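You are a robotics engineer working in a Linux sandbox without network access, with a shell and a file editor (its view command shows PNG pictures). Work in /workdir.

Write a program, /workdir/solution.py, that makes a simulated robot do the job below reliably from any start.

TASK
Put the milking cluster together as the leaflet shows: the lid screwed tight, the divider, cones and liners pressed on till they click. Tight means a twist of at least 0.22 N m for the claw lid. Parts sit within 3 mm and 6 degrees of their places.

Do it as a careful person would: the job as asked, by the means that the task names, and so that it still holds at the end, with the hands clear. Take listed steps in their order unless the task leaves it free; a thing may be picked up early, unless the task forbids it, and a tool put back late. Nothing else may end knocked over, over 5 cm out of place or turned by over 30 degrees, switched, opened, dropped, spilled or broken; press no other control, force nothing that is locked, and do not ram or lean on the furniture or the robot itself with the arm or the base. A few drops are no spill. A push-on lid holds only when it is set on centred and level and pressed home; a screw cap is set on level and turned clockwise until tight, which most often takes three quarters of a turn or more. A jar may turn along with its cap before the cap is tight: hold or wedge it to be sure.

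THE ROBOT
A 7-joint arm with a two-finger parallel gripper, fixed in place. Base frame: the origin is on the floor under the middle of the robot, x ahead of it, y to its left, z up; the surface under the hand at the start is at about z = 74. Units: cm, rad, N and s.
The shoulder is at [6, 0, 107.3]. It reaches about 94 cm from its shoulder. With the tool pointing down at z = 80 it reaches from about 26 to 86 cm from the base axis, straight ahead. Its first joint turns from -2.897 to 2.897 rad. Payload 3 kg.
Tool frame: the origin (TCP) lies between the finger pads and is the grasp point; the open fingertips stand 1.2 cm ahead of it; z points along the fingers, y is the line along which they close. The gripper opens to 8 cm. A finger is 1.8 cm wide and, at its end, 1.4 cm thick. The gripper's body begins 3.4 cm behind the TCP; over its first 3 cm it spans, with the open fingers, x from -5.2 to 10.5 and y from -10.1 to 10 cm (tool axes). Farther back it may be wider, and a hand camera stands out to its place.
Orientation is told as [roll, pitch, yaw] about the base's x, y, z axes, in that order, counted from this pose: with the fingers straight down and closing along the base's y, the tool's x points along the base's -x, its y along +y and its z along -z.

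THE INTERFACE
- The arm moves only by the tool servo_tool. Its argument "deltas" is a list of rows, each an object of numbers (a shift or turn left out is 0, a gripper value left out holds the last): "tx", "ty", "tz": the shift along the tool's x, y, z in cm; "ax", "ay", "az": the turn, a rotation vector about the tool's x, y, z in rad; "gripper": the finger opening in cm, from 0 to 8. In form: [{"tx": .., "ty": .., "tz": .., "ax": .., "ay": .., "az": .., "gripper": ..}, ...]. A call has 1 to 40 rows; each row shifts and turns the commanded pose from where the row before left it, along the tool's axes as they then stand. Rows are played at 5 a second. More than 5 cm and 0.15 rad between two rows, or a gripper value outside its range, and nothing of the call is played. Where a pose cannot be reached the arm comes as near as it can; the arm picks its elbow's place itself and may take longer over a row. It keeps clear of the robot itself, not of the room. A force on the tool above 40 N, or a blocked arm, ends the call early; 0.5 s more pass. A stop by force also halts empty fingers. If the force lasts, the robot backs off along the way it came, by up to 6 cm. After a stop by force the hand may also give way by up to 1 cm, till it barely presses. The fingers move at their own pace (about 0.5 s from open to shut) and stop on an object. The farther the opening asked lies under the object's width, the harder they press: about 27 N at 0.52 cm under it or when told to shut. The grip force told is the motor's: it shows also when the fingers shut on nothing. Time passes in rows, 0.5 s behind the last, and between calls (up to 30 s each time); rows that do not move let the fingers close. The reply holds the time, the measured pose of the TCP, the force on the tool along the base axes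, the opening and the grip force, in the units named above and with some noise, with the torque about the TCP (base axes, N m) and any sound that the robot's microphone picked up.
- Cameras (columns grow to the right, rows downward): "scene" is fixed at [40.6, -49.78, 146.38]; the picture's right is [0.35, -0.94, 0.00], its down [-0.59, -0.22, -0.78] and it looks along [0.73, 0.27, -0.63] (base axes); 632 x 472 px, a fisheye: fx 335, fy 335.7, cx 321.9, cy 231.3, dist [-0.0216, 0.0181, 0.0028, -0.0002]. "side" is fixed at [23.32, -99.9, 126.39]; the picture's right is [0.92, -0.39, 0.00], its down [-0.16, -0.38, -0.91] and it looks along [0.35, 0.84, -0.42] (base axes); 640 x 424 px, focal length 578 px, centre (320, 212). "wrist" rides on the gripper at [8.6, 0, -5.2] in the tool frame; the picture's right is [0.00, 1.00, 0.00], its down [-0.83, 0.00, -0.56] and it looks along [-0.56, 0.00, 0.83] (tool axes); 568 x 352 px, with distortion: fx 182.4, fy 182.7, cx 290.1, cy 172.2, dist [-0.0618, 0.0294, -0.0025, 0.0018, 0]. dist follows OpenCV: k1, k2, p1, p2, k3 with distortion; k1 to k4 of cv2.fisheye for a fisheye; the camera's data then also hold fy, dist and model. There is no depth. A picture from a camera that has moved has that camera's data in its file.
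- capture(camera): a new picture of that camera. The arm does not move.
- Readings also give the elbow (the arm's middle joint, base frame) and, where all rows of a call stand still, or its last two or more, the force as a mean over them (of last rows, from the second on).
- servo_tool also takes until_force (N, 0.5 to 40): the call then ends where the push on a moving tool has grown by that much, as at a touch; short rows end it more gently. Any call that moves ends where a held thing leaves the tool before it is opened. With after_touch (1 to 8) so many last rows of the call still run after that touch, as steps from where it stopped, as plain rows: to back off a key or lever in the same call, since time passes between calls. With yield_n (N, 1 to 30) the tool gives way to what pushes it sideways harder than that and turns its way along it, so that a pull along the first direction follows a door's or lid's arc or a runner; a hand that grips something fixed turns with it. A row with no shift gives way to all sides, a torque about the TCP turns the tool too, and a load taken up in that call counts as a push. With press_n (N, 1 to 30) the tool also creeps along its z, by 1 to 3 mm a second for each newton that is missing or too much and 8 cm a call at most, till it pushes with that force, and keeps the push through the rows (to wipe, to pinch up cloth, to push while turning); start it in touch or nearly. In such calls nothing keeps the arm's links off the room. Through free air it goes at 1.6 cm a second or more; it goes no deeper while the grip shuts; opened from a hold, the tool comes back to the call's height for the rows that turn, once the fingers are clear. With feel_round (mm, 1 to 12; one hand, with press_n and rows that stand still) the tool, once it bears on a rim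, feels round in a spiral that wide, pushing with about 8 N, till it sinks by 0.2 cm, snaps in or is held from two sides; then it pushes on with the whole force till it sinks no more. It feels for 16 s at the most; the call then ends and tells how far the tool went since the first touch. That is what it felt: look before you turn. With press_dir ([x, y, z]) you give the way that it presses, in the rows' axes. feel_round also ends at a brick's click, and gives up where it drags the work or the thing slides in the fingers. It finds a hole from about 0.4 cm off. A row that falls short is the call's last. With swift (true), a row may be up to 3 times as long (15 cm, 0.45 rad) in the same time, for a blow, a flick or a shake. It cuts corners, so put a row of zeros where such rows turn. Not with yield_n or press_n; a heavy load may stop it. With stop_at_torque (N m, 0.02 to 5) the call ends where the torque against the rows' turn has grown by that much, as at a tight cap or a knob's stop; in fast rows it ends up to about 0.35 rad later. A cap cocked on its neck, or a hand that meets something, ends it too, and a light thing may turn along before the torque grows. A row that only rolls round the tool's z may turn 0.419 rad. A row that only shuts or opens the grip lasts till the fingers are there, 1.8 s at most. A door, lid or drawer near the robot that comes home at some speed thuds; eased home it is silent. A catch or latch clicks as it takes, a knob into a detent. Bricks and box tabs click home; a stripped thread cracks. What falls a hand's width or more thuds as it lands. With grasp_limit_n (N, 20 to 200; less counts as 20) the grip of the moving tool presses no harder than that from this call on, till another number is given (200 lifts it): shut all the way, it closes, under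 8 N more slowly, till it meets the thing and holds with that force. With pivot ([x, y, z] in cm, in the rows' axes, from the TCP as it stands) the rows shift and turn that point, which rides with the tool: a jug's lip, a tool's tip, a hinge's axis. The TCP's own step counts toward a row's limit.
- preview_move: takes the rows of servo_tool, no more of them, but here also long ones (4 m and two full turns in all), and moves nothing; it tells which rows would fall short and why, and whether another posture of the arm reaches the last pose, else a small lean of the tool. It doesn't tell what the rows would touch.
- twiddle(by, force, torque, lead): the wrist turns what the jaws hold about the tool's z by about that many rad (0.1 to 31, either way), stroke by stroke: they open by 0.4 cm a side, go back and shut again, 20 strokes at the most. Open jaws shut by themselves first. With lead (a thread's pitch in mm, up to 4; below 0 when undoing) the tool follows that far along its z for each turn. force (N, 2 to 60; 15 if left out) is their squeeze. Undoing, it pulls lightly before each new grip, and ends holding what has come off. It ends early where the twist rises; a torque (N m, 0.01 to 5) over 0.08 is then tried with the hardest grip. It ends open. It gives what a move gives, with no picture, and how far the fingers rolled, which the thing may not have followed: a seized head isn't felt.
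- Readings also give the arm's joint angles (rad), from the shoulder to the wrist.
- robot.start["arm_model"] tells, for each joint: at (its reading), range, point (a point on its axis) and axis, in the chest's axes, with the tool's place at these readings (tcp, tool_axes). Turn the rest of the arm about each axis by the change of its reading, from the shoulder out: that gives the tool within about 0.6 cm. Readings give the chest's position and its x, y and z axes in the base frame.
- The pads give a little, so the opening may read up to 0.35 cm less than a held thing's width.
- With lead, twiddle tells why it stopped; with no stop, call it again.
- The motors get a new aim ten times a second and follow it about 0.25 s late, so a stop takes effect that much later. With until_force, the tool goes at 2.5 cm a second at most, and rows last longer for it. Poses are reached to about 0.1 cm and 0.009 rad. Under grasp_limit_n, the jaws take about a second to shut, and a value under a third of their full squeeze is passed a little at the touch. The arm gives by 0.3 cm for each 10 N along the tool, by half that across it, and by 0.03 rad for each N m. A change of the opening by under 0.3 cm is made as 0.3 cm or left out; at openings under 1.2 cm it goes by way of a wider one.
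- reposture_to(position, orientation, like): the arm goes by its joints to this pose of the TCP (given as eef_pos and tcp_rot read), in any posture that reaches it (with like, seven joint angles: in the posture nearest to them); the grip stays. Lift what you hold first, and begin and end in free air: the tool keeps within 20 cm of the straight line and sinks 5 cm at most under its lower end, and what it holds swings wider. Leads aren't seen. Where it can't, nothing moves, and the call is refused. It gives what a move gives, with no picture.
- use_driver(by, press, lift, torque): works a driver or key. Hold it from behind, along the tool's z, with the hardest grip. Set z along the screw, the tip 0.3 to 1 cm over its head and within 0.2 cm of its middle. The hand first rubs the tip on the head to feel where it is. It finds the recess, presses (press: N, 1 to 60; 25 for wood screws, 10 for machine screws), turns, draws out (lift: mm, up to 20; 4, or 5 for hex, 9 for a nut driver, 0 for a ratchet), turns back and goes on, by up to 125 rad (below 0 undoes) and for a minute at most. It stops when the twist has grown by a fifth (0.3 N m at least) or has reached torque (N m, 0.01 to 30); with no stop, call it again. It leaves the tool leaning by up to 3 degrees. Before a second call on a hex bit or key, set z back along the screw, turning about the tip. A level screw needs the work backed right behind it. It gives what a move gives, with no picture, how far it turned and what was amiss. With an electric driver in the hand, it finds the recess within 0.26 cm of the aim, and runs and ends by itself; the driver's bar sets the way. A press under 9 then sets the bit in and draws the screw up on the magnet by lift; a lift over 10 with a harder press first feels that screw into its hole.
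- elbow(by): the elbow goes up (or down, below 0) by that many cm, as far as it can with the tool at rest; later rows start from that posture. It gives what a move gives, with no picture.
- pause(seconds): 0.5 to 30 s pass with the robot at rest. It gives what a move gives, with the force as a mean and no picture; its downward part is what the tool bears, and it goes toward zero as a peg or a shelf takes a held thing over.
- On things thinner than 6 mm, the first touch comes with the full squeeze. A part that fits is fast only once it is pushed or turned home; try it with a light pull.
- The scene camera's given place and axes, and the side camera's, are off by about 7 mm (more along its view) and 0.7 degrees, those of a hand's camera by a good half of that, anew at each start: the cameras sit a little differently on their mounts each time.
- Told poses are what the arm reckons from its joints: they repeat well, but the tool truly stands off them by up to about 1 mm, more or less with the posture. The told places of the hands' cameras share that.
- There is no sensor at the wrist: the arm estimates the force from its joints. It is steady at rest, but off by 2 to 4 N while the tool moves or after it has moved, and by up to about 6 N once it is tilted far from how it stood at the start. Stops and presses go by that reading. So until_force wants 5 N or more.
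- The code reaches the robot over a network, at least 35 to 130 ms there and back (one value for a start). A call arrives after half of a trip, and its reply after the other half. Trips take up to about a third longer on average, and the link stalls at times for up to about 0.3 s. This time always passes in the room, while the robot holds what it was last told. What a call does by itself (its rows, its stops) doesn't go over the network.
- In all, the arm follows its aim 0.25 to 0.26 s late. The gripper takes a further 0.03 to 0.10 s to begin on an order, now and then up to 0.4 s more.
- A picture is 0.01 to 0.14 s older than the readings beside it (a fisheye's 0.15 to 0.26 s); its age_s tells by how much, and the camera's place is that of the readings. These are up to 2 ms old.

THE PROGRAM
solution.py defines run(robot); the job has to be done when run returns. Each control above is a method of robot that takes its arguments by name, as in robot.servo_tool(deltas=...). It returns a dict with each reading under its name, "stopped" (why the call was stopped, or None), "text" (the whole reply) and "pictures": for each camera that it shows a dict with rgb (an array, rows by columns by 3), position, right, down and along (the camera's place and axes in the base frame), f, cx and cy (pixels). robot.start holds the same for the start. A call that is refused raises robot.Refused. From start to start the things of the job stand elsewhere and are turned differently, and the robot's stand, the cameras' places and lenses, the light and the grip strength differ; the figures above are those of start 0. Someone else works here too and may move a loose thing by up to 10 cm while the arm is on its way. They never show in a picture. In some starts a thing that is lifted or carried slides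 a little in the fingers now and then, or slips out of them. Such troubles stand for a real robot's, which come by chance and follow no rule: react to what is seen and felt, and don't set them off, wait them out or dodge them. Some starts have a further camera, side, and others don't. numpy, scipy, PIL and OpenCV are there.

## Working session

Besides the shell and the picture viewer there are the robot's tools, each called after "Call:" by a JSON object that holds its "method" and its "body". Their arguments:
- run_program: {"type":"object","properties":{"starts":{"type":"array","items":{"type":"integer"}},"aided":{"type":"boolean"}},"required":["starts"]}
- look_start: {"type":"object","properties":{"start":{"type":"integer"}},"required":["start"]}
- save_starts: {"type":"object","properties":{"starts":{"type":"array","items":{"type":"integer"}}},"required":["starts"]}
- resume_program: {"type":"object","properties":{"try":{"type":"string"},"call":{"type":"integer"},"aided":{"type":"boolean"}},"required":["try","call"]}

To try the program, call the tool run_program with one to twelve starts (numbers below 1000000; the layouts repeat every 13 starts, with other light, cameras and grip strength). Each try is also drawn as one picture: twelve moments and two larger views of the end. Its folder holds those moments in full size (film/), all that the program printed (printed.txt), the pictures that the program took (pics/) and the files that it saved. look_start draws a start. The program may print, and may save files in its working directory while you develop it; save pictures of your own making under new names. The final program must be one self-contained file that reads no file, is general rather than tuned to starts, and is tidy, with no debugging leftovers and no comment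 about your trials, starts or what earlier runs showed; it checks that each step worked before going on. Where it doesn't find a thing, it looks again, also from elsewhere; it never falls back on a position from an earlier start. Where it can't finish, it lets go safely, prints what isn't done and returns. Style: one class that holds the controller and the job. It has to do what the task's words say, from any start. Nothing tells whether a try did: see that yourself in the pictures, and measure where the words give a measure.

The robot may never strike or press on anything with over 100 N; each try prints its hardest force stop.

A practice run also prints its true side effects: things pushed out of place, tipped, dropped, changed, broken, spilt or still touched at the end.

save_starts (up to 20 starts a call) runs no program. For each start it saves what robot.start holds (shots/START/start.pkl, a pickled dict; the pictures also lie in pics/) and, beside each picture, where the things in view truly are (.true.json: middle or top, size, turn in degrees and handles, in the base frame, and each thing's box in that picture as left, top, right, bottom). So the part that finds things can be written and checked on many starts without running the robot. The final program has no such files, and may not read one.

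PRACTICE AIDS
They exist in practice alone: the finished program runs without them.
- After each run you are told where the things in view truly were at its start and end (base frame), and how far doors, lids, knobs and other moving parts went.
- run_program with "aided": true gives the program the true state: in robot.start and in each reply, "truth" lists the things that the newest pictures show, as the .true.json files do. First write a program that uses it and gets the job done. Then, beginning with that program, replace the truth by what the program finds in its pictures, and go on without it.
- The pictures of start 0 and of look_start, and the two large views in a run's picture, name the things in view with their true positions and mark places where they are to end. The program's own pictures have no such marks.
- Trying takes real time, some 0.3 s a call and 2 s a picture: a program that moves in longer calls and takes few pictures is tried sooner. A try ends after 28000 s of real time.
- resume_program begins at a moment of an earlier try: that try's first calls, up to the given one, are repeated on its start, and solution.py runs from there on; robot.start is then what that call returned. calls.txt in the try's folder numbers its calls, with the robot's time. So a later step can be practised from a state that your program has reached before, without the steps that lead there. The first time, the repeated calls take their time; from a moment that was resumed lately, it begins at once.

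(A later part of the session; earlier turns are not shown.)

```bash
cd /workdir && wc -l src/*.py && cat src/job.py
```

```text
    48 src/dev.py
    14 src/drop.py
    87 src/explore.py
   166 src/fit.py
   118 src/hand.py
     6 src/head.py
   159 src/job.py
   250 src/job2.py
   175 src/job3.py
   167 src/job4.py
   359 src/job5.py
    96 src/kin.py
    93 src/parts.py
   177 src/search.py
    89 src/shapes.py
     4 src/tail.py
  2008 total


class Trouble(Exception):
    """Something went otherwise than planned; `place` is where to look for what may have moved."""

    def __init__(self, what, place=None):
        super().__init__(what)
        self.place = place


class ClusterAssembly:
    """Drives the arm and puts the milking cluster together."""

    def __init__(self, robot):
        self.robot = robot
        self.arm = make_arm(robot.start)
        self.shapes = make_shapes()
        self.things, self.waiting, self.dismissed = [], [], []
        self.claw = self.extent = self.rack_home = None
        self.held = self.in_hand = self.width = None
        self.table, self.table_colour = 74.0, None
        self.mount = np.zeros(6)
        self.clicked = self.unsettled = False
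        self.dice = np.random.default_rng(1)
        self.note(robot.start)

    # ------------------------------------------------------------ moving

    def note(self, reply):
        self.reply, self.joints, self.opening = reply, np.array(reply['joint angles']), reply['opening']
        self.tool = pose(reply['eef_pos'], Rotation.from_euler('xyz', reply['tcp_rot']).as_matrix() @ TOOL_DOWN)
        self.clicked |= 'snap' in reply.get('heard', '')
        if self.held and (self.opening < 0.4 * self.width or reply['finger_force'] < 1):
            lost, self.held = self.held, None
            self.things.remove(lost)
            raise Trouble(f'the {lost.kind} slipped out', self.tool[:3, 3] * (1, 1, 0) + UP * self.table)
        if self.held:
            self.held.pose = self.tool @ self.in_hand
        return reply

    def command(self, name, **arguments):
        return self.note(getattr(self.robot, name)(**arguments))

    def slide(self, goal, step=2.0, **options):
        """Moves the tool along a straight line; gives why it was stopped, if it was."""
        start = self.tool
        shift = goal[:3, 3] - start[:3, 3]
        spin = Rotation.from_matrix(start[:3, :3].T @ goal[:3, :3]).as_rotvec()
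        count = int(min(39, max(np.linalg.norm(shift) / step, np.linalg.norm(spin) / 0.1) + 1))
        rows = [dict(zip(('tx', 'ty', 'tz', 'ax', 'ay', 'az'),
                         (np.r_[shift @ start[:3, :3] @ turn(spin * k / count), spin] / count).tolist()))
                for k in range(count)]
        return self.command('servo_tool', deltas=rows + [{'tz': 0.0}], **options)['stopped']

    def settle(self, goal, step=2.0):
        """Goes to a pose and corrects what the joints leave over."""
        for _ in range(4):
            left = inverse(self.tool) @ goal
            if np.linalg.norm(left[:3, 3]) < 0.04 and Rotation.from_matrix(left[:3, :3]).magnitude() < 0.006:
                return
            if self.slide(goal, step, until_force=15):
                break
        if np.linalg.norm(self.tool[:3, 3] - goal[:3, 3]) > 0.4:
            raise Trouble('the hand did not get to its place', goal[:3, 3])

    def grip(self, opening, **options):
        for _ in range(3):
            if not self.command('servo_tool', deltas=[{'gripper': float(opening)}, {'tz': 0.0}], **options)['stopped']:
                break

    def shut(self, opening=0):
        """Shuts the fingers gently, gives way if only one of them bears, and then squeezes in full."""
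        rest = self.force()
        self.grip(opening, grasp_limit_n=20)
        for _ in range(3):
            print('    shut', self.force() - rest, brief(self))  # dbg
            if np.linalg.norm(self.force() - rest) < 15:
                break
            self.slide(pose(0.015 * (self.force() - rest)) @ self.tool)
        self.grip(opening, grasp_limit_n=200)

    def obstacles(self, *without):
        return [thing for thing in self.things if all(thing is not other for other in (self.held, *without))]

    def balls(self, opening=None):
        """The balls that cover the hand and what it holds."""
        balls = hand_balls(self.opening if opening is None else opening)
        if self.held:
            points = apply(self.in_hand, self.held.shape.points[::max(1, len(self.held.shape.points) // 70)])
            balls = np.vstack([balls, np.c_[points, np.full(len(points), 0.3)]])
        return balls

    def room(self, centres, radii, things):
        """For each row of balls: the least gap to the things, and to the table."""
        return (gaps(centres, things) - radii).min(-1), (centres[..., 2] - radii).min(-1) - self.table

    def ways(self, goal):
        """Corners of ways through joint space: straight, arched by the shoulder, or rising straight up at both ends."""
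        ends, shoulder = np.array([self.joints, goal]), np.eye(7)[1]
        yield ends
        for lift, height in ((0.08, 0), (0.16, 0), (0.25, 7), (0.35, 14), (0.5, 22)):
            for inset in (0.25, 0):
                yield [ends[0], *(ends + inset * (ends[::-1] - ends) - lift * shoulder), ends[1]]
            if height:
                high = solve_joints(self.arm, raised(forward(self.arm, ends)[:, 7], height), ends)[0]
                yield [ends[0], high[0], high.mean(0) - lift / 2 * shoulder, high[1], ends[1]]

    def route(self, goal):
        """The first of these ways that keeps well over everything on the table, or else the roomiest free one."""
        balls, best = self.balls(), (-np.inf, None)
        for corners in self.ways(goal):
            frames = forward(self.arm, np.vstack([np.linspace(a, b, int(25 * np.abs(b - a).max()) + 8)
                                                  for a, b in zip(corners, corners[1:])]))
            centres = np.hstack([carried(frames[:, 7], balls[:, :3]), forearm_balls(self.arm, frames)])
            free, height = self.room(centres, np.r_[balls[:, 3], FOREARM_RADII], self.obstacles())
            out, home = (np.linalg.norm(centres - centres[end], axis=-1).max(1) for end in (0, -1))
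            spare = min((value - np.minimum(wanted, np.minimum(value[0] + slope * out, value[-1] + slope * home))).min()
                        for value, wanted, slope in ((free, 3, 0.15), (height, 13, 0.25)))
            if spare > best[0] and free.min() > min(0.5, free[0] - 0.2, free[-1] - 0.2):
                best = (spare, corners[1:])
            if best[0] > -0.4:
                break
        if best[1] is None:
            raise Trouble('there is no free way')
        return best[1]

    def hop(self, joints, tool=None, halvings=2):
        tool = forward(self.arm, joints)[0, 7] if tool is None else tool
        angles = Rotation.from_matrix(tool[:3, :3] @ TOOL_DOWN).as_euler('xyz')
        try:
            stopped = self.command('reposture_to', position=tool[:3, 3].tolist(), orientation=angles.tolist(),
                                   like=joints.tolist())['stopped']
        except self.robot.Refused as refusal:
            if not halvings:
                raise Trouble(str(refusal))
            self.hop((self.joints + joints) / 2, None, halvings - 1)
            return self.hop(joints, tool, halvings - 1)
        if stopped:
            raise Trouble(stopped, self.tool[:3, 3])

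    def travel(self, tool, joints):
        """Goes to a tool pose through free air, in hops short enough to follow the planned way."""
        way = [self.joints]
        for corner in self.route(joints):
            way += list(np.linspace(way[-1], corner, int(np.abs(corner - way[-1]).max() / 0.8) + 2)[1:])
        for step in way[1:-1]:
            self.hop(step)
        self.hop(joints, tool)

    def reachable(self, tools, balls, things, least):
        """Indices of the tool poses that the arm reaches with that much room; with joints and room for each."""
        free = np.minimum(*self.room(carried(tools, balls[:, :3]), balls[:, 3], things))
        index = np.flatnonzero((free >= least) & (np.linalg.norm(tools[:, :3, 3] - self.arm.points[0], axis=1) < 95))
        if not len(index):
            return index, np.zeros((0, 7)), free[index]
        joints, arrived = solve_joints(self.arm, tools[index])
        forearm = forearm_balls(self.arm, forward(self.arm, joints))
        arrived &= np.minimum(*self.room(forearm, FOREARM_RADII, things)) > 0.5
        return index[arrived], joints[arrived], free[index[arrived]]
```

```bash
cd /workdir && cat src/job5.py
```

```text
    # ------------------------------------------------------------ the steps

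    def mount_part(self, task):
        """Sets the held part on its seat and, where the grip allows it, makes it fast."""
        thing, step = self.held, STEPS[self.held.kind]
        placing = self.bring(task)
        above = step.entry - step.let_go
        self.settle(raised(placing.tool, above + 2))
        self.check_hold(self.picture())
        tool = placing.goal @ inverse(self.in_hand)
        self.settle(raised(tool, above + 0.4), 0.25)
        rest = self.at_rest()
        if step.let_go:
            self.slide(tool, 0.3, until_force=9)
            print('  lowered %.2f' % (self.tool[2, 3] - tool[2, 3]), brief(self), true_hold(self))  # dbg
            if self.tool[2, 3] > tool[2, 3] + 0.8:
                raise Trouble(f'the {thing.kind} has landed on the rim')
        elif thing.kind == 'lid':
            self.push(rest, 7, tool[2, 3] - 0.3)
            print('  lowered %.2f' % (self.tool[2, 3] - tool[2, 3]), brief(self), true_hold(self))  # dbg
        else:
            self.lower(rest, tool)
        if thing.kind == 'cone':
            thing.fast = self.click(rest, tool[2, 3] - 0.5)
        elif thing.kind == 'divider':  # it no longer turns once it has clicked, so it is looked at before the press
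            thing.fast = self.clicked
        thing.seat, self.held = task.seat, None
        if thing.kind == 'lid':
            thing.fast = self.tighten()
        self.let_go(max(placing.opening, self.opening))
        self.inspect(thing)

    def tighten(self):
        """Screws down the lid between the fingers; tells whether it ended tight."""
        for _ in range(3):
            reply = self.command('twiddle', by=12, force=30, torque=0.4, lead=3)
            print('  twiddle', reply.get('fingers rolled'), brief(self))  # dbg
            if 'rose to the torque' in reply['text']:
                return True
        return False

    def inspect(self, thing):
        """Sees how a part sits. One that is off its seat counts as loose again, one too high as not fast."""
        kind, seat = thing.kind, thing.seat
        thing.pose = pose(seat[:3, 3], turn(UP * yaw_of(thing.pose)))
        slack = LEVEL if kind == 'ball' else LOOSE
        views = self.look_at(middle(thing), (0,), 18, 0.1) if kind == 'ball' else [self.picture()]
        if kind in ('seal', 'lid', 'divider', 'shell'):
            views += self.look_at(middle(thing), (-0.6, 0.6) if kind in NIPPLES else (-1.3, 1.3), 17, 0.8, thing)
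        for more in ((-1.6, 0, 1.6), None):
            self.refine(thing, views, WIDE, slack)
            self.find_nipples(thing, views, slack)
            off, tilt = middle(thing) - seat[:3, 3] - UP * thing.shape.middle[2], tilt_of(thing.pose)
            print('  inspect', say(thing), off, true_pose(self, thing))  # dbg
            there = in_sight(thing) and sits_on(thing, seat)
            if not more or there and abs(off[2]) < 0.7 and (kind != 'shell' or thing.nipples > 30):
                break
            views += self.look_at(middle(thing), more, 20, 0.6, thing)
            thing.pose = pose(seat[:3, 3], turn(UP * yaw_of(thing.pose)))
        thing.checked = True
        if not there and not (thing.fast and kind in FELT_HOME):
            thing.seat, thing.fast = None, False
            self.blame(thing, 1)
            raise Trouble(f'the {kind} is not on its seat', seat[:3, 3])
        if kind in ('ball', 'shell'):
            thing.fast = kind == 'ball' or off[2] < 0.4
        elif kind in ('seal', 'lid') and (off[2] > 0.28 or tilt > 5):
            thing.fast = False
        for seal in self.things if kind == 'lid' else ():  # the lid only gets home on a seal that is home
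            seal.fast |= seal.kind == 'seal' and thing.fast
        thing.pose = pose(seat[:3, 3], turn(UP * yaw_of(thing.pose)))

    def press_on(self, thing):
        """Presses a part home with the fingertips."""
        opening, top, loose = {'seal': (5.45, 0.4, 1.3), 'divider': (0.6, 2.2, 1.2), 'cone': (1.3, 4.3, 1.8),
                               'liner': (2.4, 9.7, 0.8)}[thing.kind]
        home = raised(thing.seat, top + FINGERTIP)
        tools = straight_down(raised(home, loose))
        if thing.kind == 'seal':  # each press bears on another part of the ring
            tools = tools[np.arange(len(tools)) // 4 % 3 == thing.presses % 3]
        tool = self.reach_down(tools, opening - 0.6, opening, thing)
        self.settle(tool)
        rest = self.at_rest()
        if thing.kind == 'seal':
            self.push(rest, min(10 + 5 * thing.presses, 30), home[2, 3] - 0.3)
            thing.fast = True
        else:
            thing.fast = self.click(rest, home[2, 3] - 0.5)
        print('  pressed %.2f' % (self.tool[2, 3] - home[2, 3]), thing.fast)  # dbg
        self.slide(backed(tool, HOVER), 1.2)
        self.inspect(thing)

    def screw_again(self, lid):
        """Slackens a lid that is not tight and home, and screws it down anew."""
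        tool = self.reach_down(straight_down(raised(lid.seat, 1.7)), 6, 8, lid)
        self.settle(raised(tool, 2.5))
        self.slide(tool, 0.3, until_force=9)
        self.command('twiddle', by=-3, force=45, lead=-3)
        lid.fast = self.tighten()
        self.let_go(8)
        self.inspect(lid)

    def turn_on_seat(self, thing):
        """Turns a part where it sits until its nipples point the right way, and lets it sink as far as it will."""
        height, _, width, depth = GRIPS[thing.kind][0][:4]
        half = pose(0, turn(UP * twist_of(thing) / 2))
        tool = self.reach_down(straight_down(raised(thing.seat, height + depth)), width, width + 2, thing)
        self.settle(backed(tool @ inverse(half), 3))
        self.settle(tool @ inverse(half), 0.3)
        rest = self.at_rest()
        self.shut()
        self.settle(tool @ half)
        self.lower(rest, tool)
        self.let_go(width + 2)
        thing.pose, thing.fast = thing.seat, self.clicked
        self.inspect(thing)

    def move_rack(self, rack, goals):
        """Shifts the rack, just clear of the table, to the first of some poses that leaves room for it and the hand."""
        holds = np.array([pose((0, y, 8.1), leaning(yaw, lean)) for y in np.arange(-10, 11, 2.5)
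                          for yaw in (-np.pi / 2, np.pi / 2) for lean in (0, -0.2, 0.2)])
        others = self.obstacles(rack)
        starts = {option.index: option for option in self.rate(rack.pose @ holds, 7, 8, others)}
        choices = []
        for rank, goal in enumerate(goals):
            way = [pose(share * (goal - rack.pose)[:3, 3]) @ rack.pose for share in np.linspace(0.15, 1, 8)]
            points = carried(np.array(way), rack.shape.points)
            swept = [thing for thing in others if gaps(points, [thing]).min()
                     < min(0.5, gaps(apply(rack.pose, rack.shape.points), [thing]).min() - 0.7)]
            if all(map(self.movable, swept)):
                for end in self.rate(goal @ holds, 7, 8, others):
                    if end.index in starts:
                        start = starts[end.index]
                        cost = 0.2 * rank + abs(holds[end.index, 1, 3]) / 10 + np.abs(start.back - end.back).max()
                        choices.append(Record(start=start, goal=goal, cost=cost + start.cost + end.cost,
                                              blockers=swept + start.blockers + end.blockers))
        choice = min(choices, key=self.effort, default=None)
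        if not choice:
            rack.moves += 2
            raise Trouble('there is no room to shift the rack')
        if choice.blockers:
            return self.clear_away(choice.blockers[0], rack)
        print('rack', rack.pose[:3, 3], choice.goal[:3, 3])  # dbg
        self.grip(8)
        self.travel(backed(choice.start.tool, HOVER), choice.start.back)
        self.settle(backed(choice.start.tool, 3))
        self.slide(choice.start.tool, 0.3, until_force=9)
        self.shut()
        print('  gripped', brief(self))  # dbg
        if not 6.4 < self.opening < 7.3:
            raise Trouble('the fingers missed the rack', middle(rack))
        start, left = self.tool, rack.pose
        self.rack_home = left if self.rack_home is None else self.rack_home
        end = choice.goal @ inverse(left) @ start
        for tool in (raised(start, 0.7), raised(end, 0.7)):
            if self.slide(tool, 0.5, until_force=25):
                break
        self.slide(raised(self.tool, start[2, 3] - self.tool[2, 3]), 0.3)
        print('  slid', brief(self))  # dbg
        rack.pose, rack.moves = self.tool @ inverse(start) @ left, rack.moves + 1
        rack.pose = pose((*rack.pose[:2, 3], self.table), turn(UP * yaw_of(rack.pose)))
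        self.grip(8)
        self.slide(backed(self.tool, HOVER), 1.2)
        self.search((left + rack.pose)[:3, 3] / 2 + (left - rack.pose)[:3, 3] * 0.4)

    def clear_away(self, thing, waiting=None):
        """Moves a thing that is in the way of another, or first what is in its own way."""
        self.waiting += filter(None, [waiting])
        print('clear', say(thing))  # dbg
        if thing.kind == 'rack':
            toward = unit((self.arm.points[0] - thing.pose[:3, 3]) @ thing.pose[:3, :3] * (1, 0, 0))
            return self.move_rack(thing, [thing.pose @ pose(toward * far + (0, aside, 0))
                                          for far in (15, 12, 9) for aside in (0, -3, 3)])
        plan = self.spare_plan(thing)
        if not plan:
            thing.moves += 2
            raise Trouble(f'the {thing.kind} cannot be moved out of the way')
        self.carry_out(plan)

    def carry_out(self, plan):
        thing = plan.thing
        print('plan', say(thing), 'seat' if plan.task.seat is not None else 'spare', 'cost %.1f' % plan.cost, sayg(plan.grasp), [t.kind for t in plan.blockers])  # dbg
        if plan.blockers:
            return self.clear_away(plan.blockers[0], thing)
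        try:
            self.pick(thing, plan.grasp)
            if self.held:
                (self.set_down if plan.task.seat is None else self.mount_part)(plan.task)
        except Trouble:
            self.blame(thing, 1)
            raise

    def blame(self, thing, count):
        """Counts failures with a loose part: after some it gets a closer look, after more it is sought elsewhere."""
        thing.failures += count
        if thing in self.things and thing.seat is None and thing is not self.held:
            thing.doubtful = thing.failures > 1
            if thing.failures > 3:
                self.dismiss(thing)

    def loose(self, *kinds):
        """The parts of these kinds that are not on the claw yet, the nearest to it first."""
        return sorted((thing for thing in self.things if thing.kind in kinds and thing.seat is None),
                      key=lambda thing: np.linalg.norm(middle(thing) - middle(self.claw)))

    def install(self, kind, seat):
        """Takes the next step towards having a part of this kind on the seat."""
        task, plans = self.seat_task(kind, seat), []
        for thing in self.loose(kind):
            plans += filter(None, [self.plan(thing, task)])
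            if any(self.effort(plan) < 2.5 for plan in plans):
                break
        if not any(self.effort(plan) < 4 or set(plan.blockers) - set(plan.grasp.blockers) for plan in plans):
            for thing in self.loose(kind):
                for plan in filter(None, [self.spare_plan(thing)]):
                    plan.cost += 3 + 3 * thing.moves
                    plans.append(plan)
        if not plans:
            thing = self.loose(kind)[0]
            self.blame(thing, 2)
            raise Trouble(f'no {kind} can be taken', middle(thing))
        self.carry_out(min(plans, key=self.effort))

    def walled_in(self):
        """A loose part near the claw that will be hard to take once the parts before it are mounted."""
        present, order = self.things, list(STEPS)
        for thing in self.loose(*order):
            toppled = thing.kind != 'liner' and tilt_of(thing.pose) > 30
            before = order[:order.index(thing.kind) + toppled]
            near = np.linalg.norm(middle(thing) - middle(self.claw)) < 26
            if near and not thing.moves and thing.failures < 3 and any(map(self.free_seats, before)):
                self.things = [other for other in present if other.kind not in before]
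                self.things += [Thing(kind, self.shapes[kind], seat, seat)
                                for kind in before for seat in self.seats(kind)]
                later = self.free_grasps(thing, False)
                self.things = present
                if not later or self.effort(later[0]) > 2.5:
                    now = self.free_grasps(thing, False)
                    if now and (not later or self.effort(later[0]) > min(grasp.cost for grasp in now) + 1.5):
                        return thing

    def cut_off(self, kind, seat):
        """A liner beyond the claw that will be still more awkward to take once a tall part stands on this seat."""
        for thing in self.loose('liner') if kind in ('shell', 'liner') else ():
            if middle(thing)[0] > middle(self.claw)[0] and not thing.moves and thing.failures < 3:
                self.things.append(Thing(kind, self.shapes[kind], seat, seat))
                later = min((grasp.cost for grasp in self.free_grasps(thing, False)), default=np.inf)
                self.things.pop()
                if later > 4.5 and any(grasp.cost < later - 0.6 for grasp in self.free_grasps(thing, False)):
                    return thing

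    def covered(self, thing):
        """Whether a later part has been put on this one."""
        later = list(STEPS)[list(STEPS).index(thing.kind) + 1:]
        return any(np.allclose(other.seat[:2, 3], thing.seat[:2, 3], atol=1)
                   for other in self.things if other.kind in later and other.seat is not None)

    def advance(self):
        """Does the next thing that is to be done; tells whether there was any."""
        self.waiting = []
        if self.extent is None:
            self.survey()
        thing = self.unsettled and self.walled_in()
        if thing:
            self.clear_away(thing)
            return True
        self.unsettled = False
        for kind in STEPS:
            for thing in self.things:
                if thing.kind == kind and thing.seat is not None and not self.covered(thing):
                    if not thing.checked:
                        self.inspect(thing)
                    twisted = kind in NIPPLES and abs(twist_of(thing)) > (0.036 if thing.presses < 2 else 0.06)
                    twisted &= kind == 'shell' or not thing.fast and thing.presses < 3
                    if (twisted or not thing.fast) and thing.presses < 6:
                        thing.presses += 1
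                        if kind == 'shell' or twisted:
                            self.turn_on_seat(thing)
                        else:
                            (self.screw_again if kind == 'lid' else self.press_on)(thing)
                        return True
            for seat in self.free_seats(kind):
                if not self.loose(kind):
                    raise Trouble(f'a {kind} is nowhere to be seen', middle(self.claw))
                thing = self.cut_off(kind, seat)
                if thing:
                    self.clear_away(thing)
                else:
                    self.install(kind, seat)
                return True
        return False

    def recover(self, trouble):
        """Frees the hand after a trouble, and looks at what has changed."""
        for thing in self.things:
            thing.checked &= thing.kind != 'shell'
        if self.held:
            self.lift()
            upright = self.spare_task(self.held)
            placing = self.placings(self.held, [inverse(self.in_hand)], self.width, upright)[0]
            self.set_down(upright if placing and not placing.blockers else self.righting_task(self.held))
        else:
            if self.reply['finger_force'] > 3:
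                self.grip(min(8, self.opening + 2))
            if self.room(apply(self.tool, self.balls()[:, :3]), self.balls()[:, 3], self.things)[0] < 2.5:
                self.slide(backed(self.tool, 6), 1.2)
        self.grip(8)
        if self.extent is not None:
            self.search(trouble.place)

    def put_rack_back(self):
        """Returns the rack to where it stood; tells whether there was anything to do."""
        for rack in self.things:
            if rack.kind == 'rack' and self.rack_home is not None and np.linalg.norm(rack.pose - self.rack_home) > 1.5:
                self.move_rack(rack, [self.rack_home])
                return True
        return False

    def persist(self, step):
        """Repeats a step while it finds something to do, recovering from troubles unless they keep coming."""
        trouble, in_a_row = None, 0
        for _ in range(130):
            try:
                if trouble:
                    self.recover(trouble)
                if not step():
                    return
                trouble, in_a_row = None, 0
            except Exception as error:
                trouble, in_a_row = error if isinstance(error, Trouble) else Trouble(str(error)), in_a_row + 1
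                print('TROUBLE', trouble, trouble.place, brief(self), '' if isinstance(error, Trouble) else traceback.format_exc())  # dbg
                if in_a_row > 9:
                    print(f'Giving up: {trouble}.')
                    return

    def undone(self):
        """What is not as the leaflet shows."""
        for kind in STEPS:
            good = sum(thing.fast and (kind not in NIPPLES or abs(twist_of(thing)) < 0.1)
                       for thing in self.things if thing.kind == kind)
            if good < KINDS[kind].count:
                yield f'{KINDS[kind].count - good} {kind}'

    def leave(self):
        """Lowers anything still held until it touches, lets go and takes the hand away."""
        if self.held:
            lowest = apply(self.held.pose, self.held.shape.points)[:, 2].min()
            self.slide(raised(self.tool, self.table - lowest), 0.3, until_force=9)
        if self.held or self.reply['finger_force'] > 3:
            self.let_go(min(8, self.opening + 2))
        self.slide(raised(self.tool, HOVER), until_force=15)

    def run(self):
        for step in (self.advance, self.put_rack_back, self.leave):
            self.persist(step)
        undone = ', '.join(self.undone())
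        print(f'Not done: {undone} not properly in place.' if undone else 'The cluster is assembled.')
        print('END', self.reply['time_s'])  # dbg
```

```bash
cd /workdir && cat src/job2.py src/job3.py
```

```text
    # ------------------------------------------------------------ looking

    def picture(self):
        self.command('pause', seconds=0.5)
        view = make_view(self.robot.capture(camera='wrist')['pictures']['wrist'], self.tool, self.opening)
        mount_camera([view], self.mount)
        return view

    def sweep(self, offset=0.0):
        """Pictures of the whole table: outwards from two arcs, and straight down from a far one."""
        tools = []
        for reach, bearings, yaw, lean in ((47, (-48, -24, 0, 24, 48), 0, 0), (68, (36, 12, -12, -36), 0, 0),
                                           (77, (-44, -22, 0, 22, 44), np.pi, -0.42)):
            for bearing in np.radians(bearings) * (1 if self.tool[1, 3] < 0 else -1) + offset:
                place = self.arm.points[0] * (1, 1, 0) + turn(UP * bearing) @ (reach, 0, self.table + 28)
                tools.append(pose(place, leaning(bearing + yaw, lean)))
        views = []
        for k, joints, _ in zip(*self.reachable(np.array(tools), self.balls(), self.obstacles(), 2)):
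            self.travel(tools[k], joints)
            views.append(self.picture())
        return views

    def look_at(self, point, turns, away=24, tilt=0.6, through=None):
        """Pictures of a point from the robot's side turned by each of some angles, or as near to that as can be."""
        out = point - self.arm.points[0]
        views = []
        for azimuth in np.arctan2(out[1], out[0]) + np.array(turns):
            tools = np.array([viewpoint(point, azimuth + aside, tilt + steeper, away + more) for more in (0, 7, 14)
                              for aside in (0, -0.4, 0.4, -0.9, 0.9, np.pi) for steeper in (0, -0.25, 0.25, -0.5)])
            for k, joints, _ in zip(*self.reachable(tools, self.balls(), self.obstacles(), 3)):
                if through is None or not hidden(point[None], apply(tools[k], CAMERA), self.obstacles(through))[0]:
                    self.travel(tools[k], joints)
                    views.append(self.picture())
                    break
        return views

    def showing(self, thing, views, most=6):
        """The nearest of the views that have the thing in sight."""
        points = middle(thing) + np.array([[0, 0, 0], [0, 0, thing.shape.reach / 2]])
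        views = [view for view in views if sample(view.free, project(view, points)).max() > 0.5
                 and not hidden(points, view.camera[:3, 3], self.obstacles(thing)).all()]
        return sorted(views, key=lambda view: np.linalg.norm(view.camera[:3, 3] - points[0]))[:most]

    def rested(self, thing):
        """The nearest pose in which the thing rests in one of its ways, on the table or on a fixture."""
        tilts = np.abs([tilt for tilt, _ in KINDS[thing.kind].rests])
        tilt = np.radians(tilts[np.abs(tilts - tilt_of(thing.pose)).argmin()])
        axis = thing.pose[:3, 2]
        rotation = swing(axis, unit(axis * (1, 1, 0)) * np.sin(tilt) + UP * np.cos(tilt)) @ thing.pose[:3, :3]
        where = pose(middle(thing) - rotation[:, 2] * thing.shape.middle[2], rotation)
        points = apply(where, thing.shape.points)
        lowest = points[:, 2].min()
        foot = points[points[:, 2] < lowest + 0.1] * (1, 1, 0) + UP * self.table
        fixtures = [other for other in self.obstacles(thing) if other.kind in FIXTURES]
        heights = [height for height in SHELVES if ((gaps(foot + UP * (height - 0.2), fixtures) < 0.05)
                                                    & (gaps(foot + UP * (height + 0.2), fixtures) > 0.1)).any()]
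        return raised(where, min(self.table + np.array([0, *heights]) - lowest, key=abs))

    def refine(self, thing, views, reaches=(6, 4, 3, 2, 1.5), slack=None):
        """Fits a thing's pose to the views, and notes how well it agrees with them.

        Without a slack it is fitted freely, and then taken to rest flat if the views allow that."""
        if not views:
            return 0.0
        usual = FLAT if thing.kind in FIXTURES else ROUND if thing.kind == 'ball' else LOOSE
        thing.slack = usual if slack is None else slack
        judge(fit([thing], views, reaches, self.obstacles(thing)), self.table_colour)
        if thing.kind == 'seal' and tilt_of(thing.pose) > 110:
            thing.pose = flipped(thing)
        if apply(thing.pose, thing.shape.points[thing.shape.piece == 0])[:, 2].min() < self.table - 0.6:
            thing.belief = thing.edges = 0.0
        if slack is None and usual is not FLAT:
            free, thing.pose = Record(**vars(thing)), self.rested(thing)
            off = max(abs(tilt_of(thing.pose) - tilt_of(free.pose)) / 3.5, abs(middle(thing) - middle(free))[2] / 0.35)
            if off > 4 or self.refine(thing, views, reaches[-3:], FLAT) < free.belief - 0.07 and off > 1:
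                vars(thing).update(vars(free))
        return thing.belief

    def refine_from(self, thing, views, starts):
        """Fits a resting thing from some poses and from jolts of the best, so that it does not stick on a glint."""
        trials = []
        for start in [*starts, *[None] * 8]:
            jolt = self.dice.normal(0, (0.5, 0.5, 0, 0, 0, 0.12))
            thing.pose = nudged(trials[-1][1], jolt, thing.shape.middle) if start is None else start
            trials.append((self.refine(thing, views, slack=FLAT), thing.pose))
            trials.sort(key=lambda trial: trial[0])
        thing.pose = trials[-1][1]
        return self.refine(thing, views, (3, 2, 1.5))

    def find_nipples(self, thing, views, slack=None):
        if thing.kind in NIPPLES:
            thing.nipples = turn_to_nipples(thing, views, self.obstacles(thing))
            self.refine(thing, views, (2, 1.5), slack)

    def missing(self, kind):
        return KINDS[kind].count - sum(thing.kind == kind for thing in self.things)

    def candidates(self, kind, rests, views, area):
        """Fits things of a kind, resting in one of some ways, where the views suggest one within the area."""
        floors = self.table + np.array([0] if kind in (*FIXTURES, 'shell') else [0, 0.8, 1.6][:2 + (kind == 'seal')])
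        tried, wanted = [], self.missing(kind)
        taken = self.things + [other for other in self.dismissed if other.kind == kind]
        for score, where in proposals(kind, self.shapes[kind], rests, views, area, floors, self.table_colour):
            thing = Thing(kind, self.shapes[kind], where)
            if any(clash(thing, other) for other in taken + [t for t in tried if t.belief > 0.6]):
                continue
            near = views if kind in FIXTURES else self.showing(thing, views)
            if near:
                if self.refine(thing, near) < 0.6 and kind in STEPS and len(tried) < 3:
                    self.refine_from(thing, near, [where, thing.pose])
                if thing.belief > 0.4 or kind == 'divider':
                    self.find_nipples(thing, near)
                thing.merit = thing.belief + 0.3 * score + (min(thing.nipples / 250, 0.4) - 0.3) * (kind == 'divider')
                tried.append(thing)
            if len(tried) > 2 * wanted + (2 if kind in FIXTURES else 24) or sum(t.merit > 1 for t in tried) >= wanted:
                break
        return [thing for thing in tried if not any(clash(thing, other) for other in taken)]

    def find(self, kind, views, area, toppled=False, least=0.5):
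        """Adds the missing things of a kind that the views show within the area."""
        rests = KINDS[kind].rests
        groups = [[rest] for rest in rests] if toppled else [rests if kind == 'liner' else rests[:1]]
        tried = [thing for group in groups if views and self.missing(kind)
                 for thing in self.candidates(kind, group, views, area)]
        for thing in sorted(tried, key=lambda thing: -thing.merit):
            if self.missing(kind) and thing.merit > least and not any(clash(thing, other) for other in self.things):
                thing.doubtful = kind in STEPS and (toppled or thing.merit < 0.8)
                self.things.append(thing)
                print('  found', say(thing))  # dbg

    def find_on_seats(self, views):
        """Adds missing parts that have fallen onto a seat of theirs."""
        leans = [np.zeros(3), *spun(np.eye(4), 6)[:, :3, 0] * 0.28]
        for kind in STEPS:
            for seat in self.free_seats(kind) if self.missing(kind) else ():
                tried = [Thing(kind, self.shapes[kind], raised(seat, 0.5) @ pose(0, turn(lean))) for lean in leans]
                thing = max(tried, key=lambda thing: self.refine(thing, self.showing(thing, views), WIDE))
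                print('  on seat?', say(thing))  # dbg
                rivals = [other for other in self.things + self.dismissed if other.kind == kind]
                if (self.missing(kind) and thing.belief > 0.48 and (kind != 'seal' or thing.tint > 0.55)
                        and not any(clash(thing, other) for other in rivals)):
                    self.find_nipples(thing, self.showing(thing, views))
                    thing.seat = seat if sits_on(thing, seat) else None
                    thing.doubtful, thing.failures = (True, 0) if thing.seat is None else (False, 3)
                    self.things.append(thing)
            if self.free_seats(kind):
                return

    def confirm(self):
        """Looks closer at the doubtful parts, trying every way they may lie; dismisses those that are not there."""
        for thing in [thing for thing in self.things if thing.doubtful]:
            views, found = self.look_at(middle(thing), (-0.7, 0.7), 20, 0.5, thing), thing.pose
            foot = pose((*middle(thing)[:2], apply(self.rested(thing), thing.shape.points)[:, 2].min()))
            trials = [dict(doubtful=False, merit=0.0)]
            for tilt in [None, *(tilt for tilt, _ in KINDS[thing.kind].rests)] if views else ():
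                if tilt is None:
                    self.refine(thing, views, WIDER)
                else:
                    self.refine_from(thing, views, spun(foot, 24 if tilt % 180 else 1) @ resting(thing.shape, tilt, 0))
                self.find_nipples(thing, views)
                merit = thing.belief + 0.07 * (thing.slack is FLAT) + 0.04 * (tilt_of(thing.pose) < 10)
                merit += np.clip(thing.nipples / 300, 0, 0.2) - 0.25 * (thing.kind == 'divider' and thing.nipples < 20)
                trials.append(dict(vars(thing), doubtful=False, merit=merit))
            vars(thing).update(max(trials, key=lambda trial: trial['merit']))
            print('  confirm', say(thing), true_pose(self, thing), [(round(tilt_of(t['pose'])), round(float(t['merit']), 2)) for t in trials[1:]])  # dbg
            if (thing.merit < (0.63 if KINDS[thing.kind].colour == 'dark' else 0.47)
                    or any(clash(thing, other) for other in self.things if other.kind == 'leaflet')):
                thing.pose = found
                self.dismiss(thing)

    def dismiss(self, thing):
        """Gives up a supposed thing, so that it is looked for elsewhere."""
        self.things.remove(thing)
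        self.dismissed.append(thing)

    def refresh(self, views, area, least):
        """Fits anew the loose things that the views show, forgets those that are gone and adds those that are new."""
        for thing in list(self.things):
            near = views if thing.kind in FIXTURES else self.showing(thing, views)
            x, y, _ = middle(thing)
            if thing.seat is None and thing is not self.claw and area[0] < x < area[1] and area[2] < y < area[3]:
                seen = sum(outline(thing, view, self.obstacles(thing)).rim.sum() for view in near)
                if thing.kind in FIXTURES and seen > 100:
                    self.refine(thing, near, (14, 10, 6, 4, 3, 2, 1.5))
                elif thing.kind in STEPS and seen > 40:
                    thing.doubtful |= self.refine(thing, near) < 0.55 and thing.failures > 0
                    if thing.belief < 0.42:
                        print('  forget', say(thing))  # dbg
                        self.things.remove(thing)
        self.dismissed = [thing for thing in self.dismissed if thing.failures > 3]
        self.find_on_seats(views)
        for _ in range(3):
            count = len(self.dismissed)
            for kind in KINDS:
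                self.find(kind, views, area, True, least)
            self.confirm()
            if len(self.dismissed) == count:
                break

    def search(self, place=None):
        """Looks round a place for what has changed, and then over the whole table as long as a part is missing."""
        self.unsettled = True
        if place is not None:
            views = self.look_at(np.r_[place[:2], self.table + 3], (0, -1.2, 1.2), 32, 0.45)
            self.refresh(views, (place[0] - 18, place[0] + 18, place[1] - 18, place[1] + 18), 0.62)
        for offset in self.dice.uniform((0, -0.2), (0.2, 0)):
            if any(map(self.missing, STEPS)):
                views = self.sweep(offset)
                views += self.look_at(middle(self.claw), 4 * offset + np.array([-1.2, 0, 1.2]), 30, 0.4)
                self.refresh(views, IN_REACH if self.extent is None else self.extent + (-16, 8, -18, 18), 0.5)
        if any(map(self.missing, STEPS)):
            self.dismissed = []

    def calibrate(self, views):
        """Fits the claw together with the camera's mount until both have settled; gives how well the views agree."""
        for _ in range(6):
            before = np.r_[middle(self.claw), self.mount]
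            judge(fit([self.claw], views, (12, 10, 8, 6, 5, 4, 3, 2, 1.5), mount=self.mount), self.table_colour)
            if np.abs(np.r_[middle(self.claw), self.mount] - before).max() < 0.03:
                break
        return self.claw.edges

    def survey(self):
        """Finds everything on the table, and how the camera truly sits on the hand."""
        views = []
        for offset in (0, 0.2, -0.2):
            self.things, self.mount = [], np.zeros(6)
            views += self.sweep(offset)
            mount_camera(views, self.mount)
            self.table_colour = table_colour(views, self.table)
            self.find('claw', views, IN_REACH, least=0.25)
            self.claw = self.things[0] if self.things else None
            if self.claw and self.calibrate(views) > 0.42:
                break
        else:
            raise Trouble('the claw is nowhere to be seen')
        for kind in FIXTURES:
            self.find(kind, views, IN_REACH)
        views += self.look_at(middle(self.claw), (-1.3, 0, 1.3), 30, 0.75)
        views += self.look_at(middle(self.claw), (0,), 30, 0.2)
        self.calibrate(views)
        for kind in KINDS:
            self.find(kind, views, IN_REACH)
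        fit(self.things, views, (3, 2, 1.5), mount=self.mount)
        self.confirm()
        self.search()
        points = np.vstack([apply(thing.pose, thing.shape.points) for thing in self.things])
        self.extent = np.c_[points.min(0), points.max(0)][:2].ravel() + (3, -3, 5, -5)
        print('surveyed', say(self.claw), self.mount, self.extent)  # dbg

    # ------------------------------------------------------------ planning

    def movable(self, thing):
        return thing.kind in (*STEPS, 'rack') and thing.seat is None and thing.moves < 4 and thing not in self.waiting

    def rate(self, tools, width, opening, things):
        """Rates tool poses for taking or leaving a thing: the open hand goes along its axis, the shut one straight up.

        Gives those that can be used, each with a cost and with the movable things that are in its way."""
        wide, shut = hand_balls(opening), hand_balls(width + 0.6)
        index, joints, _ = self.reachable(tools, wide, [thing for thing in things if not self.movable(thing)], 0.08)
        if not len(index):
            return []
        tools = tools[index]
        back, usable = solve_joints(self.arm, backed(tools, HOVER), joints, 12)
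        above, lifted = solve_joints(self.arm, raised(tools, HOVER), joints, 12)
        sweeps = [(wide, backed(tools, away)) for away in (0, 1.5, 4, HOVER)]
        sweeps += [(shut, raised(tools, up)) for up in (0, 2.5, 6)]
        centres = np.hstack([carried(frames, balls[:, :3]) for balls, frames in sweeps]
                            + [forearm_balls(self.arm, forward(self.arm, each)) for each in (joints, back)])
        radii = np.concatenate([balls[:, 3] for balls, _ in sweeps] + [FOREARM_RADII] * 2)
        wanted = np.where(radii > 1.35, 1.5, 0.7)
        tightness = np.maximum(0, wanted + radii + self.table - centres[..., 2])[:, radii > 1.35].max(1)
        usable &= lifted
        blockers, by_claw = [[] for _ in index], np.ones(len(index))
        for thing in things:
            room = gaps(centres, [thing], 8) - radii
            by_claw = room.min(1) if thing is self.claw else by_claw
            hit = room.min(1) < (0.15 if self.movable(thing) else 0.05)
            tightness = np.maximum(tightness, (wanted - room).max(1) * ~hit)
            usable &= ~hit | self.movable(thing)
            for k in np.flatnonzero(hit):
                blockers[k].append(thing)
        strain = sum(np.maximum(0, 0.35 - np.minimum(q - self.arm.low, self.arm.high - q)).sum(1)
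                     for q in (joints, back))
        cost = 1.2 * tightness + 1.5 * (1 + tools[:, 2, 2]) + strain + 0.1 * np.abs(back - self.joints).max(1)
        return [Record(index=index[k], tool=tools[k], cost=cost[k], blockers=blockers[k], back=back[k], above=above[k],
                       opening=opening, by_claw=by_claw[k]) for k in np.flatnonzero(usable)]

    def effort(self, option):
        """An option's cost, with that of moving things out of its way."""
        return option.cost + sum(4 + 2 * thing.moves + 3 * (thing.kind == 'rack') for thing in option.blockers)

    def free_grasps(self, thing, exact):
        """The usable grasps of a thing, the best first."""
        found, every = [], grasps_of(thing, exact)
        for width in {grasp.width for grasp in every}:
            grasps = [grasp for grasp in every if grasp.width == width]
            tools = np.array([grasp.tool for grasp in grasps])
            for spare in (2.0, 1.0):
                opening = min(8, width + spare)
                balls = [(hand_balls(opening), away) for away in (0, 1.5, 4)] + [(hand_balls(width + 0.6), 0)]
                room = [self.room(carried(backed(tools, away), each[:, :3]), each[:, 3], [thing])[0]
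                        for each, away in balls]
                fits = np.flatnonzero(np.min(room, 0) > 0.05)
                for option in self.rate(tools[fits], width, opening, self.obstacles(thing)):
                    grasp = grasps[fits[option.index]]
                    option.cost += grasp.cost + (2 - spare) * 0.7 + min(thing.failures, 2) * self.dice.random()
                    option.cost += 5 * max(0, 0.35 - option.by_claw)
                    found.append(Record(**{**vars(grasp), **vars(option)}))
        return sorted(found, key=self.effort)

    def placings(self, thing, holds, width, task):
        """For each way of holding the thing, the best way to bring it to one of the task's goals, or None."""
        others = self.obstacles(thing)
        goals, costs = map(np.array, zip(*map(task.goals, holds)))
        tools = (goals @ np.array(holds)[:, None]).reshape(-1, 4, 4)
        best, under = [None] * len(holds), []
        if task.seat is not None:
            path = carried(np.array([raised(task.seat, height) for height in (0, 2, 4, 6)]), thing.shape.points)
            loose = [other for other in others if other.seat is None and other.kind in STEPS]
            under = [other for other in loose if gaps(path, [other]).min() < 0.3]
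            if thing.kind == 'lid':  # the hand swings right round while it screws
                balls = hand_balls(7)
                circle = carried(straight_down(raised(task.seat, 1.4)), balls[:, :3])
                under += [other for other in loose
                          if other not in under and (gaps(circle, [other]) - balls[:, 3]).min() < 0.8]
        for option in self.rate(tools, width, min(8, width + (3 if task.seat is None else 1)), others):
            which, k = divmod(option.index, goals.shape[1])
            option.goal, option.cost = goals[which, k], option.cost + costs[which, k]
            option.blockers += [other for other in under if other not in option.blockers]
            if best[which] is None or self.effort(option) < self.effort(best[which]):
                best[which] = option
        return best

    def plan(self, thing, task):
        """The cheapest grasp, with the placing that goes with it, by which the thing gets to a goal of the task."""
        grasps = {}
        for grasp in self.free_grasps(thing, task.seat is not None):
            grasps.setdefault((grasp.hold[slice(2, 3) if task.seat is None else ...] + 1e-4).round(2).tobytes(), grasp)
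        grasps, plans = list(grasps.values()), []
        while grasps and not any(self.effort(plan) < self.effort(grasps[0]) + 1 for plan in plans):
            batch = [grasp for grasp in grasps if grasp.width == grasps[0].width][:12]
            grasps = [grasp for grasp in grasps if not any(grasp is other for other in batch)]
            placings = self.placings(thing, [grasp.hold for grasp in batch], batch[0].width, task)
            for grasp, placing in zip(batch, placings):
                if placing:
                    plans.append(Record(thing=thing, task=task, grasp=grasp, cost=grasp.cost + placing.cost,
                                        blockers=grasp.blockers + placing.blockers))
        return min(plans, key=self.effort, default=None)

    def seats(self, kind):
        step = STEPS[kind]
        return [self.claw.pose @ pose(place + UP * step.home, turn(UP * np.pi)) for place in step.places]

    def free_seats(self, kind):
        taken = [thing.seat for thing in self.things if thing.kind == kind and thing.seat is not None]
        return [seat for seat in self.seats(kind) if not any(np.allclose(seat, other) for other in taken)]

    def seat_task(self, kind, seat):
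        """The poses in which a part may be let go on its seat."""
        turns = spun(raised(seat, STEPS[kind].let_go), {'shell': 1, 'divider': 4}.get(kind, 24))
        drops = (0, 0.2, 0.4, 0.6) if kind in ('ball', 'seal') else (0, 0.8) if kind == 'liner' else (0,)
        goals = np.vstack([raised(turns, drop) for drop in drops]), np.repeat(drops, len(turns)) * 2
        return Record(seat=seat, goals=lambda hold: goals)

    def spare_spots(self, thing, count):
        """Free and handy spots of the table with their costs, away from the claw and from things that wait for room."""
        spots = np.stack(np.meshgrid(np.arange(*self.extent[:2], 2), np.arange(*self.extent[2:], 2), self.table), -1)
        spots = spots.reshape(-1, 3)
        others, size = self.obstacles(thing), 5.5 if thing.kind == 'liner' else 3
        low, high = (gaps(spots + UP * height, others, 15) - size for height in (1, 11))
        border = np.abs(spots[:, [0, 0, 1, 1]] - self.extent).min(1)
        merit = (np.minimum(low, 5) / 2 + np.minimum(high, 9) / 3 + np.minimum(border, 8) / 6 - 10 * (low < 1.5)
                 - ((np.linalg.norm((spots - self.arm.points[0])[:, :2], axis=1) - 60) / 10) ** 2
                 - np.linalg.norm(spots - middle(thing), axis=1) / 60)
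        for other in [self.claw, *self.waiting]:
            merit -= np.maximum(0, 12 + other.shape.reach - np.linalg.norm((spots - middle(other))[:, :2], axis=1)) / 2
        best = merit.max()
        for _ in range(count):
            k = merit.argmax()
            yield spots[k], (best - merit[k]) / 2
            merit[np.linalg.norm(spots - spots[k], axis=1) < 7] = -np.inf

    def spare_task(self, thing):
        """The poses in which a part may be put on a spare spot: upright, or a liner with its mouth to the robot."""
        goals, costs = [], []
        for spot, cost in self.spare_spots(thing, 6):
            if thing.kind == 'liner':
                for off in np.radians((0, -45, 45, -90, 90)):
                    heading = np.arctan2(*(self.arm.points[0] - spot)[1::-1]) + off
                    goals += list(spun(pose(spot) @ resting(thing.shape, 78, heading), 2))
                    costs += [cost + abs(off) / 2] * 2
            else:
                for drop in (0, 0.5, 1) if thing.kind == 'seal' else (0,):
                    goals += list(spun(pose(spot + UP * drop), 12))
                    costs += [cost + drop] * 12
        return Record(seat=None, goals=lambda hold: (raised(np.array(goals), 0.15), np.array(costs)))

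    def righting_task(self, thing):
        """For a part that cannot be stood up in one move: to let it go just over the table, as upright as can be."""
        spots = list(self.spare_spots(thing, 2))
        rotations = [leaning(yaw, lean) @ turn((roll, 0, 0)) for yaw in np.arange(6) * np.pi / 3
                     for lean in np.arange(-1.5, 0.9, 0.125) for roll in (0, -0.5, 0.5)]
        tools = np.array([pose(spot, rotation) for spot, _ in spots for rotation in rotations])
        costs = np.repeat([cost for _, cost in spots], len(rotations))
        balls, points = hand_balls(8), thing.shape.points
        hand = (carried(tools, balls[:, :3])[..., 2] - balls[:, 3]).min(1) - 0.6
        tipping = np.arctan2(points[points[:, 2] < 0.1, 0].max(), thing.shape.middle[2])

        def goals(hold):
            poses = tools @ inverse(hold)
            part = carried(poses, points[::3])[..., 2].min(1) - 0.15
            poses[:, 2, 3] += self.table - np.minimum(hand, part)
            tilts = np.arccos(np.clip(np.abs(poses[:, 2, 2]) if thing.kind == 'seal' else poses[:, 2, 2], -1, 1))
            toppling = 14 * np.minimum(tilts / tipping, 1) ** 2 + 8 * np.maximum(0, tilts - 1.4)
            return poses, costs + toppling + 0.8 * np.maximum(0, part - hand)
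        return Record(seat=None, goals=goals)

    def spare_plan(self, thing):
        plan = self.plan(thing, self.spare_task(thing))
        if not plan and thing.kind != 'liner' and tilt_of(thing.pose) > 30:
            return self.plan(thing, self.righting_task(thing))
        return plan
```

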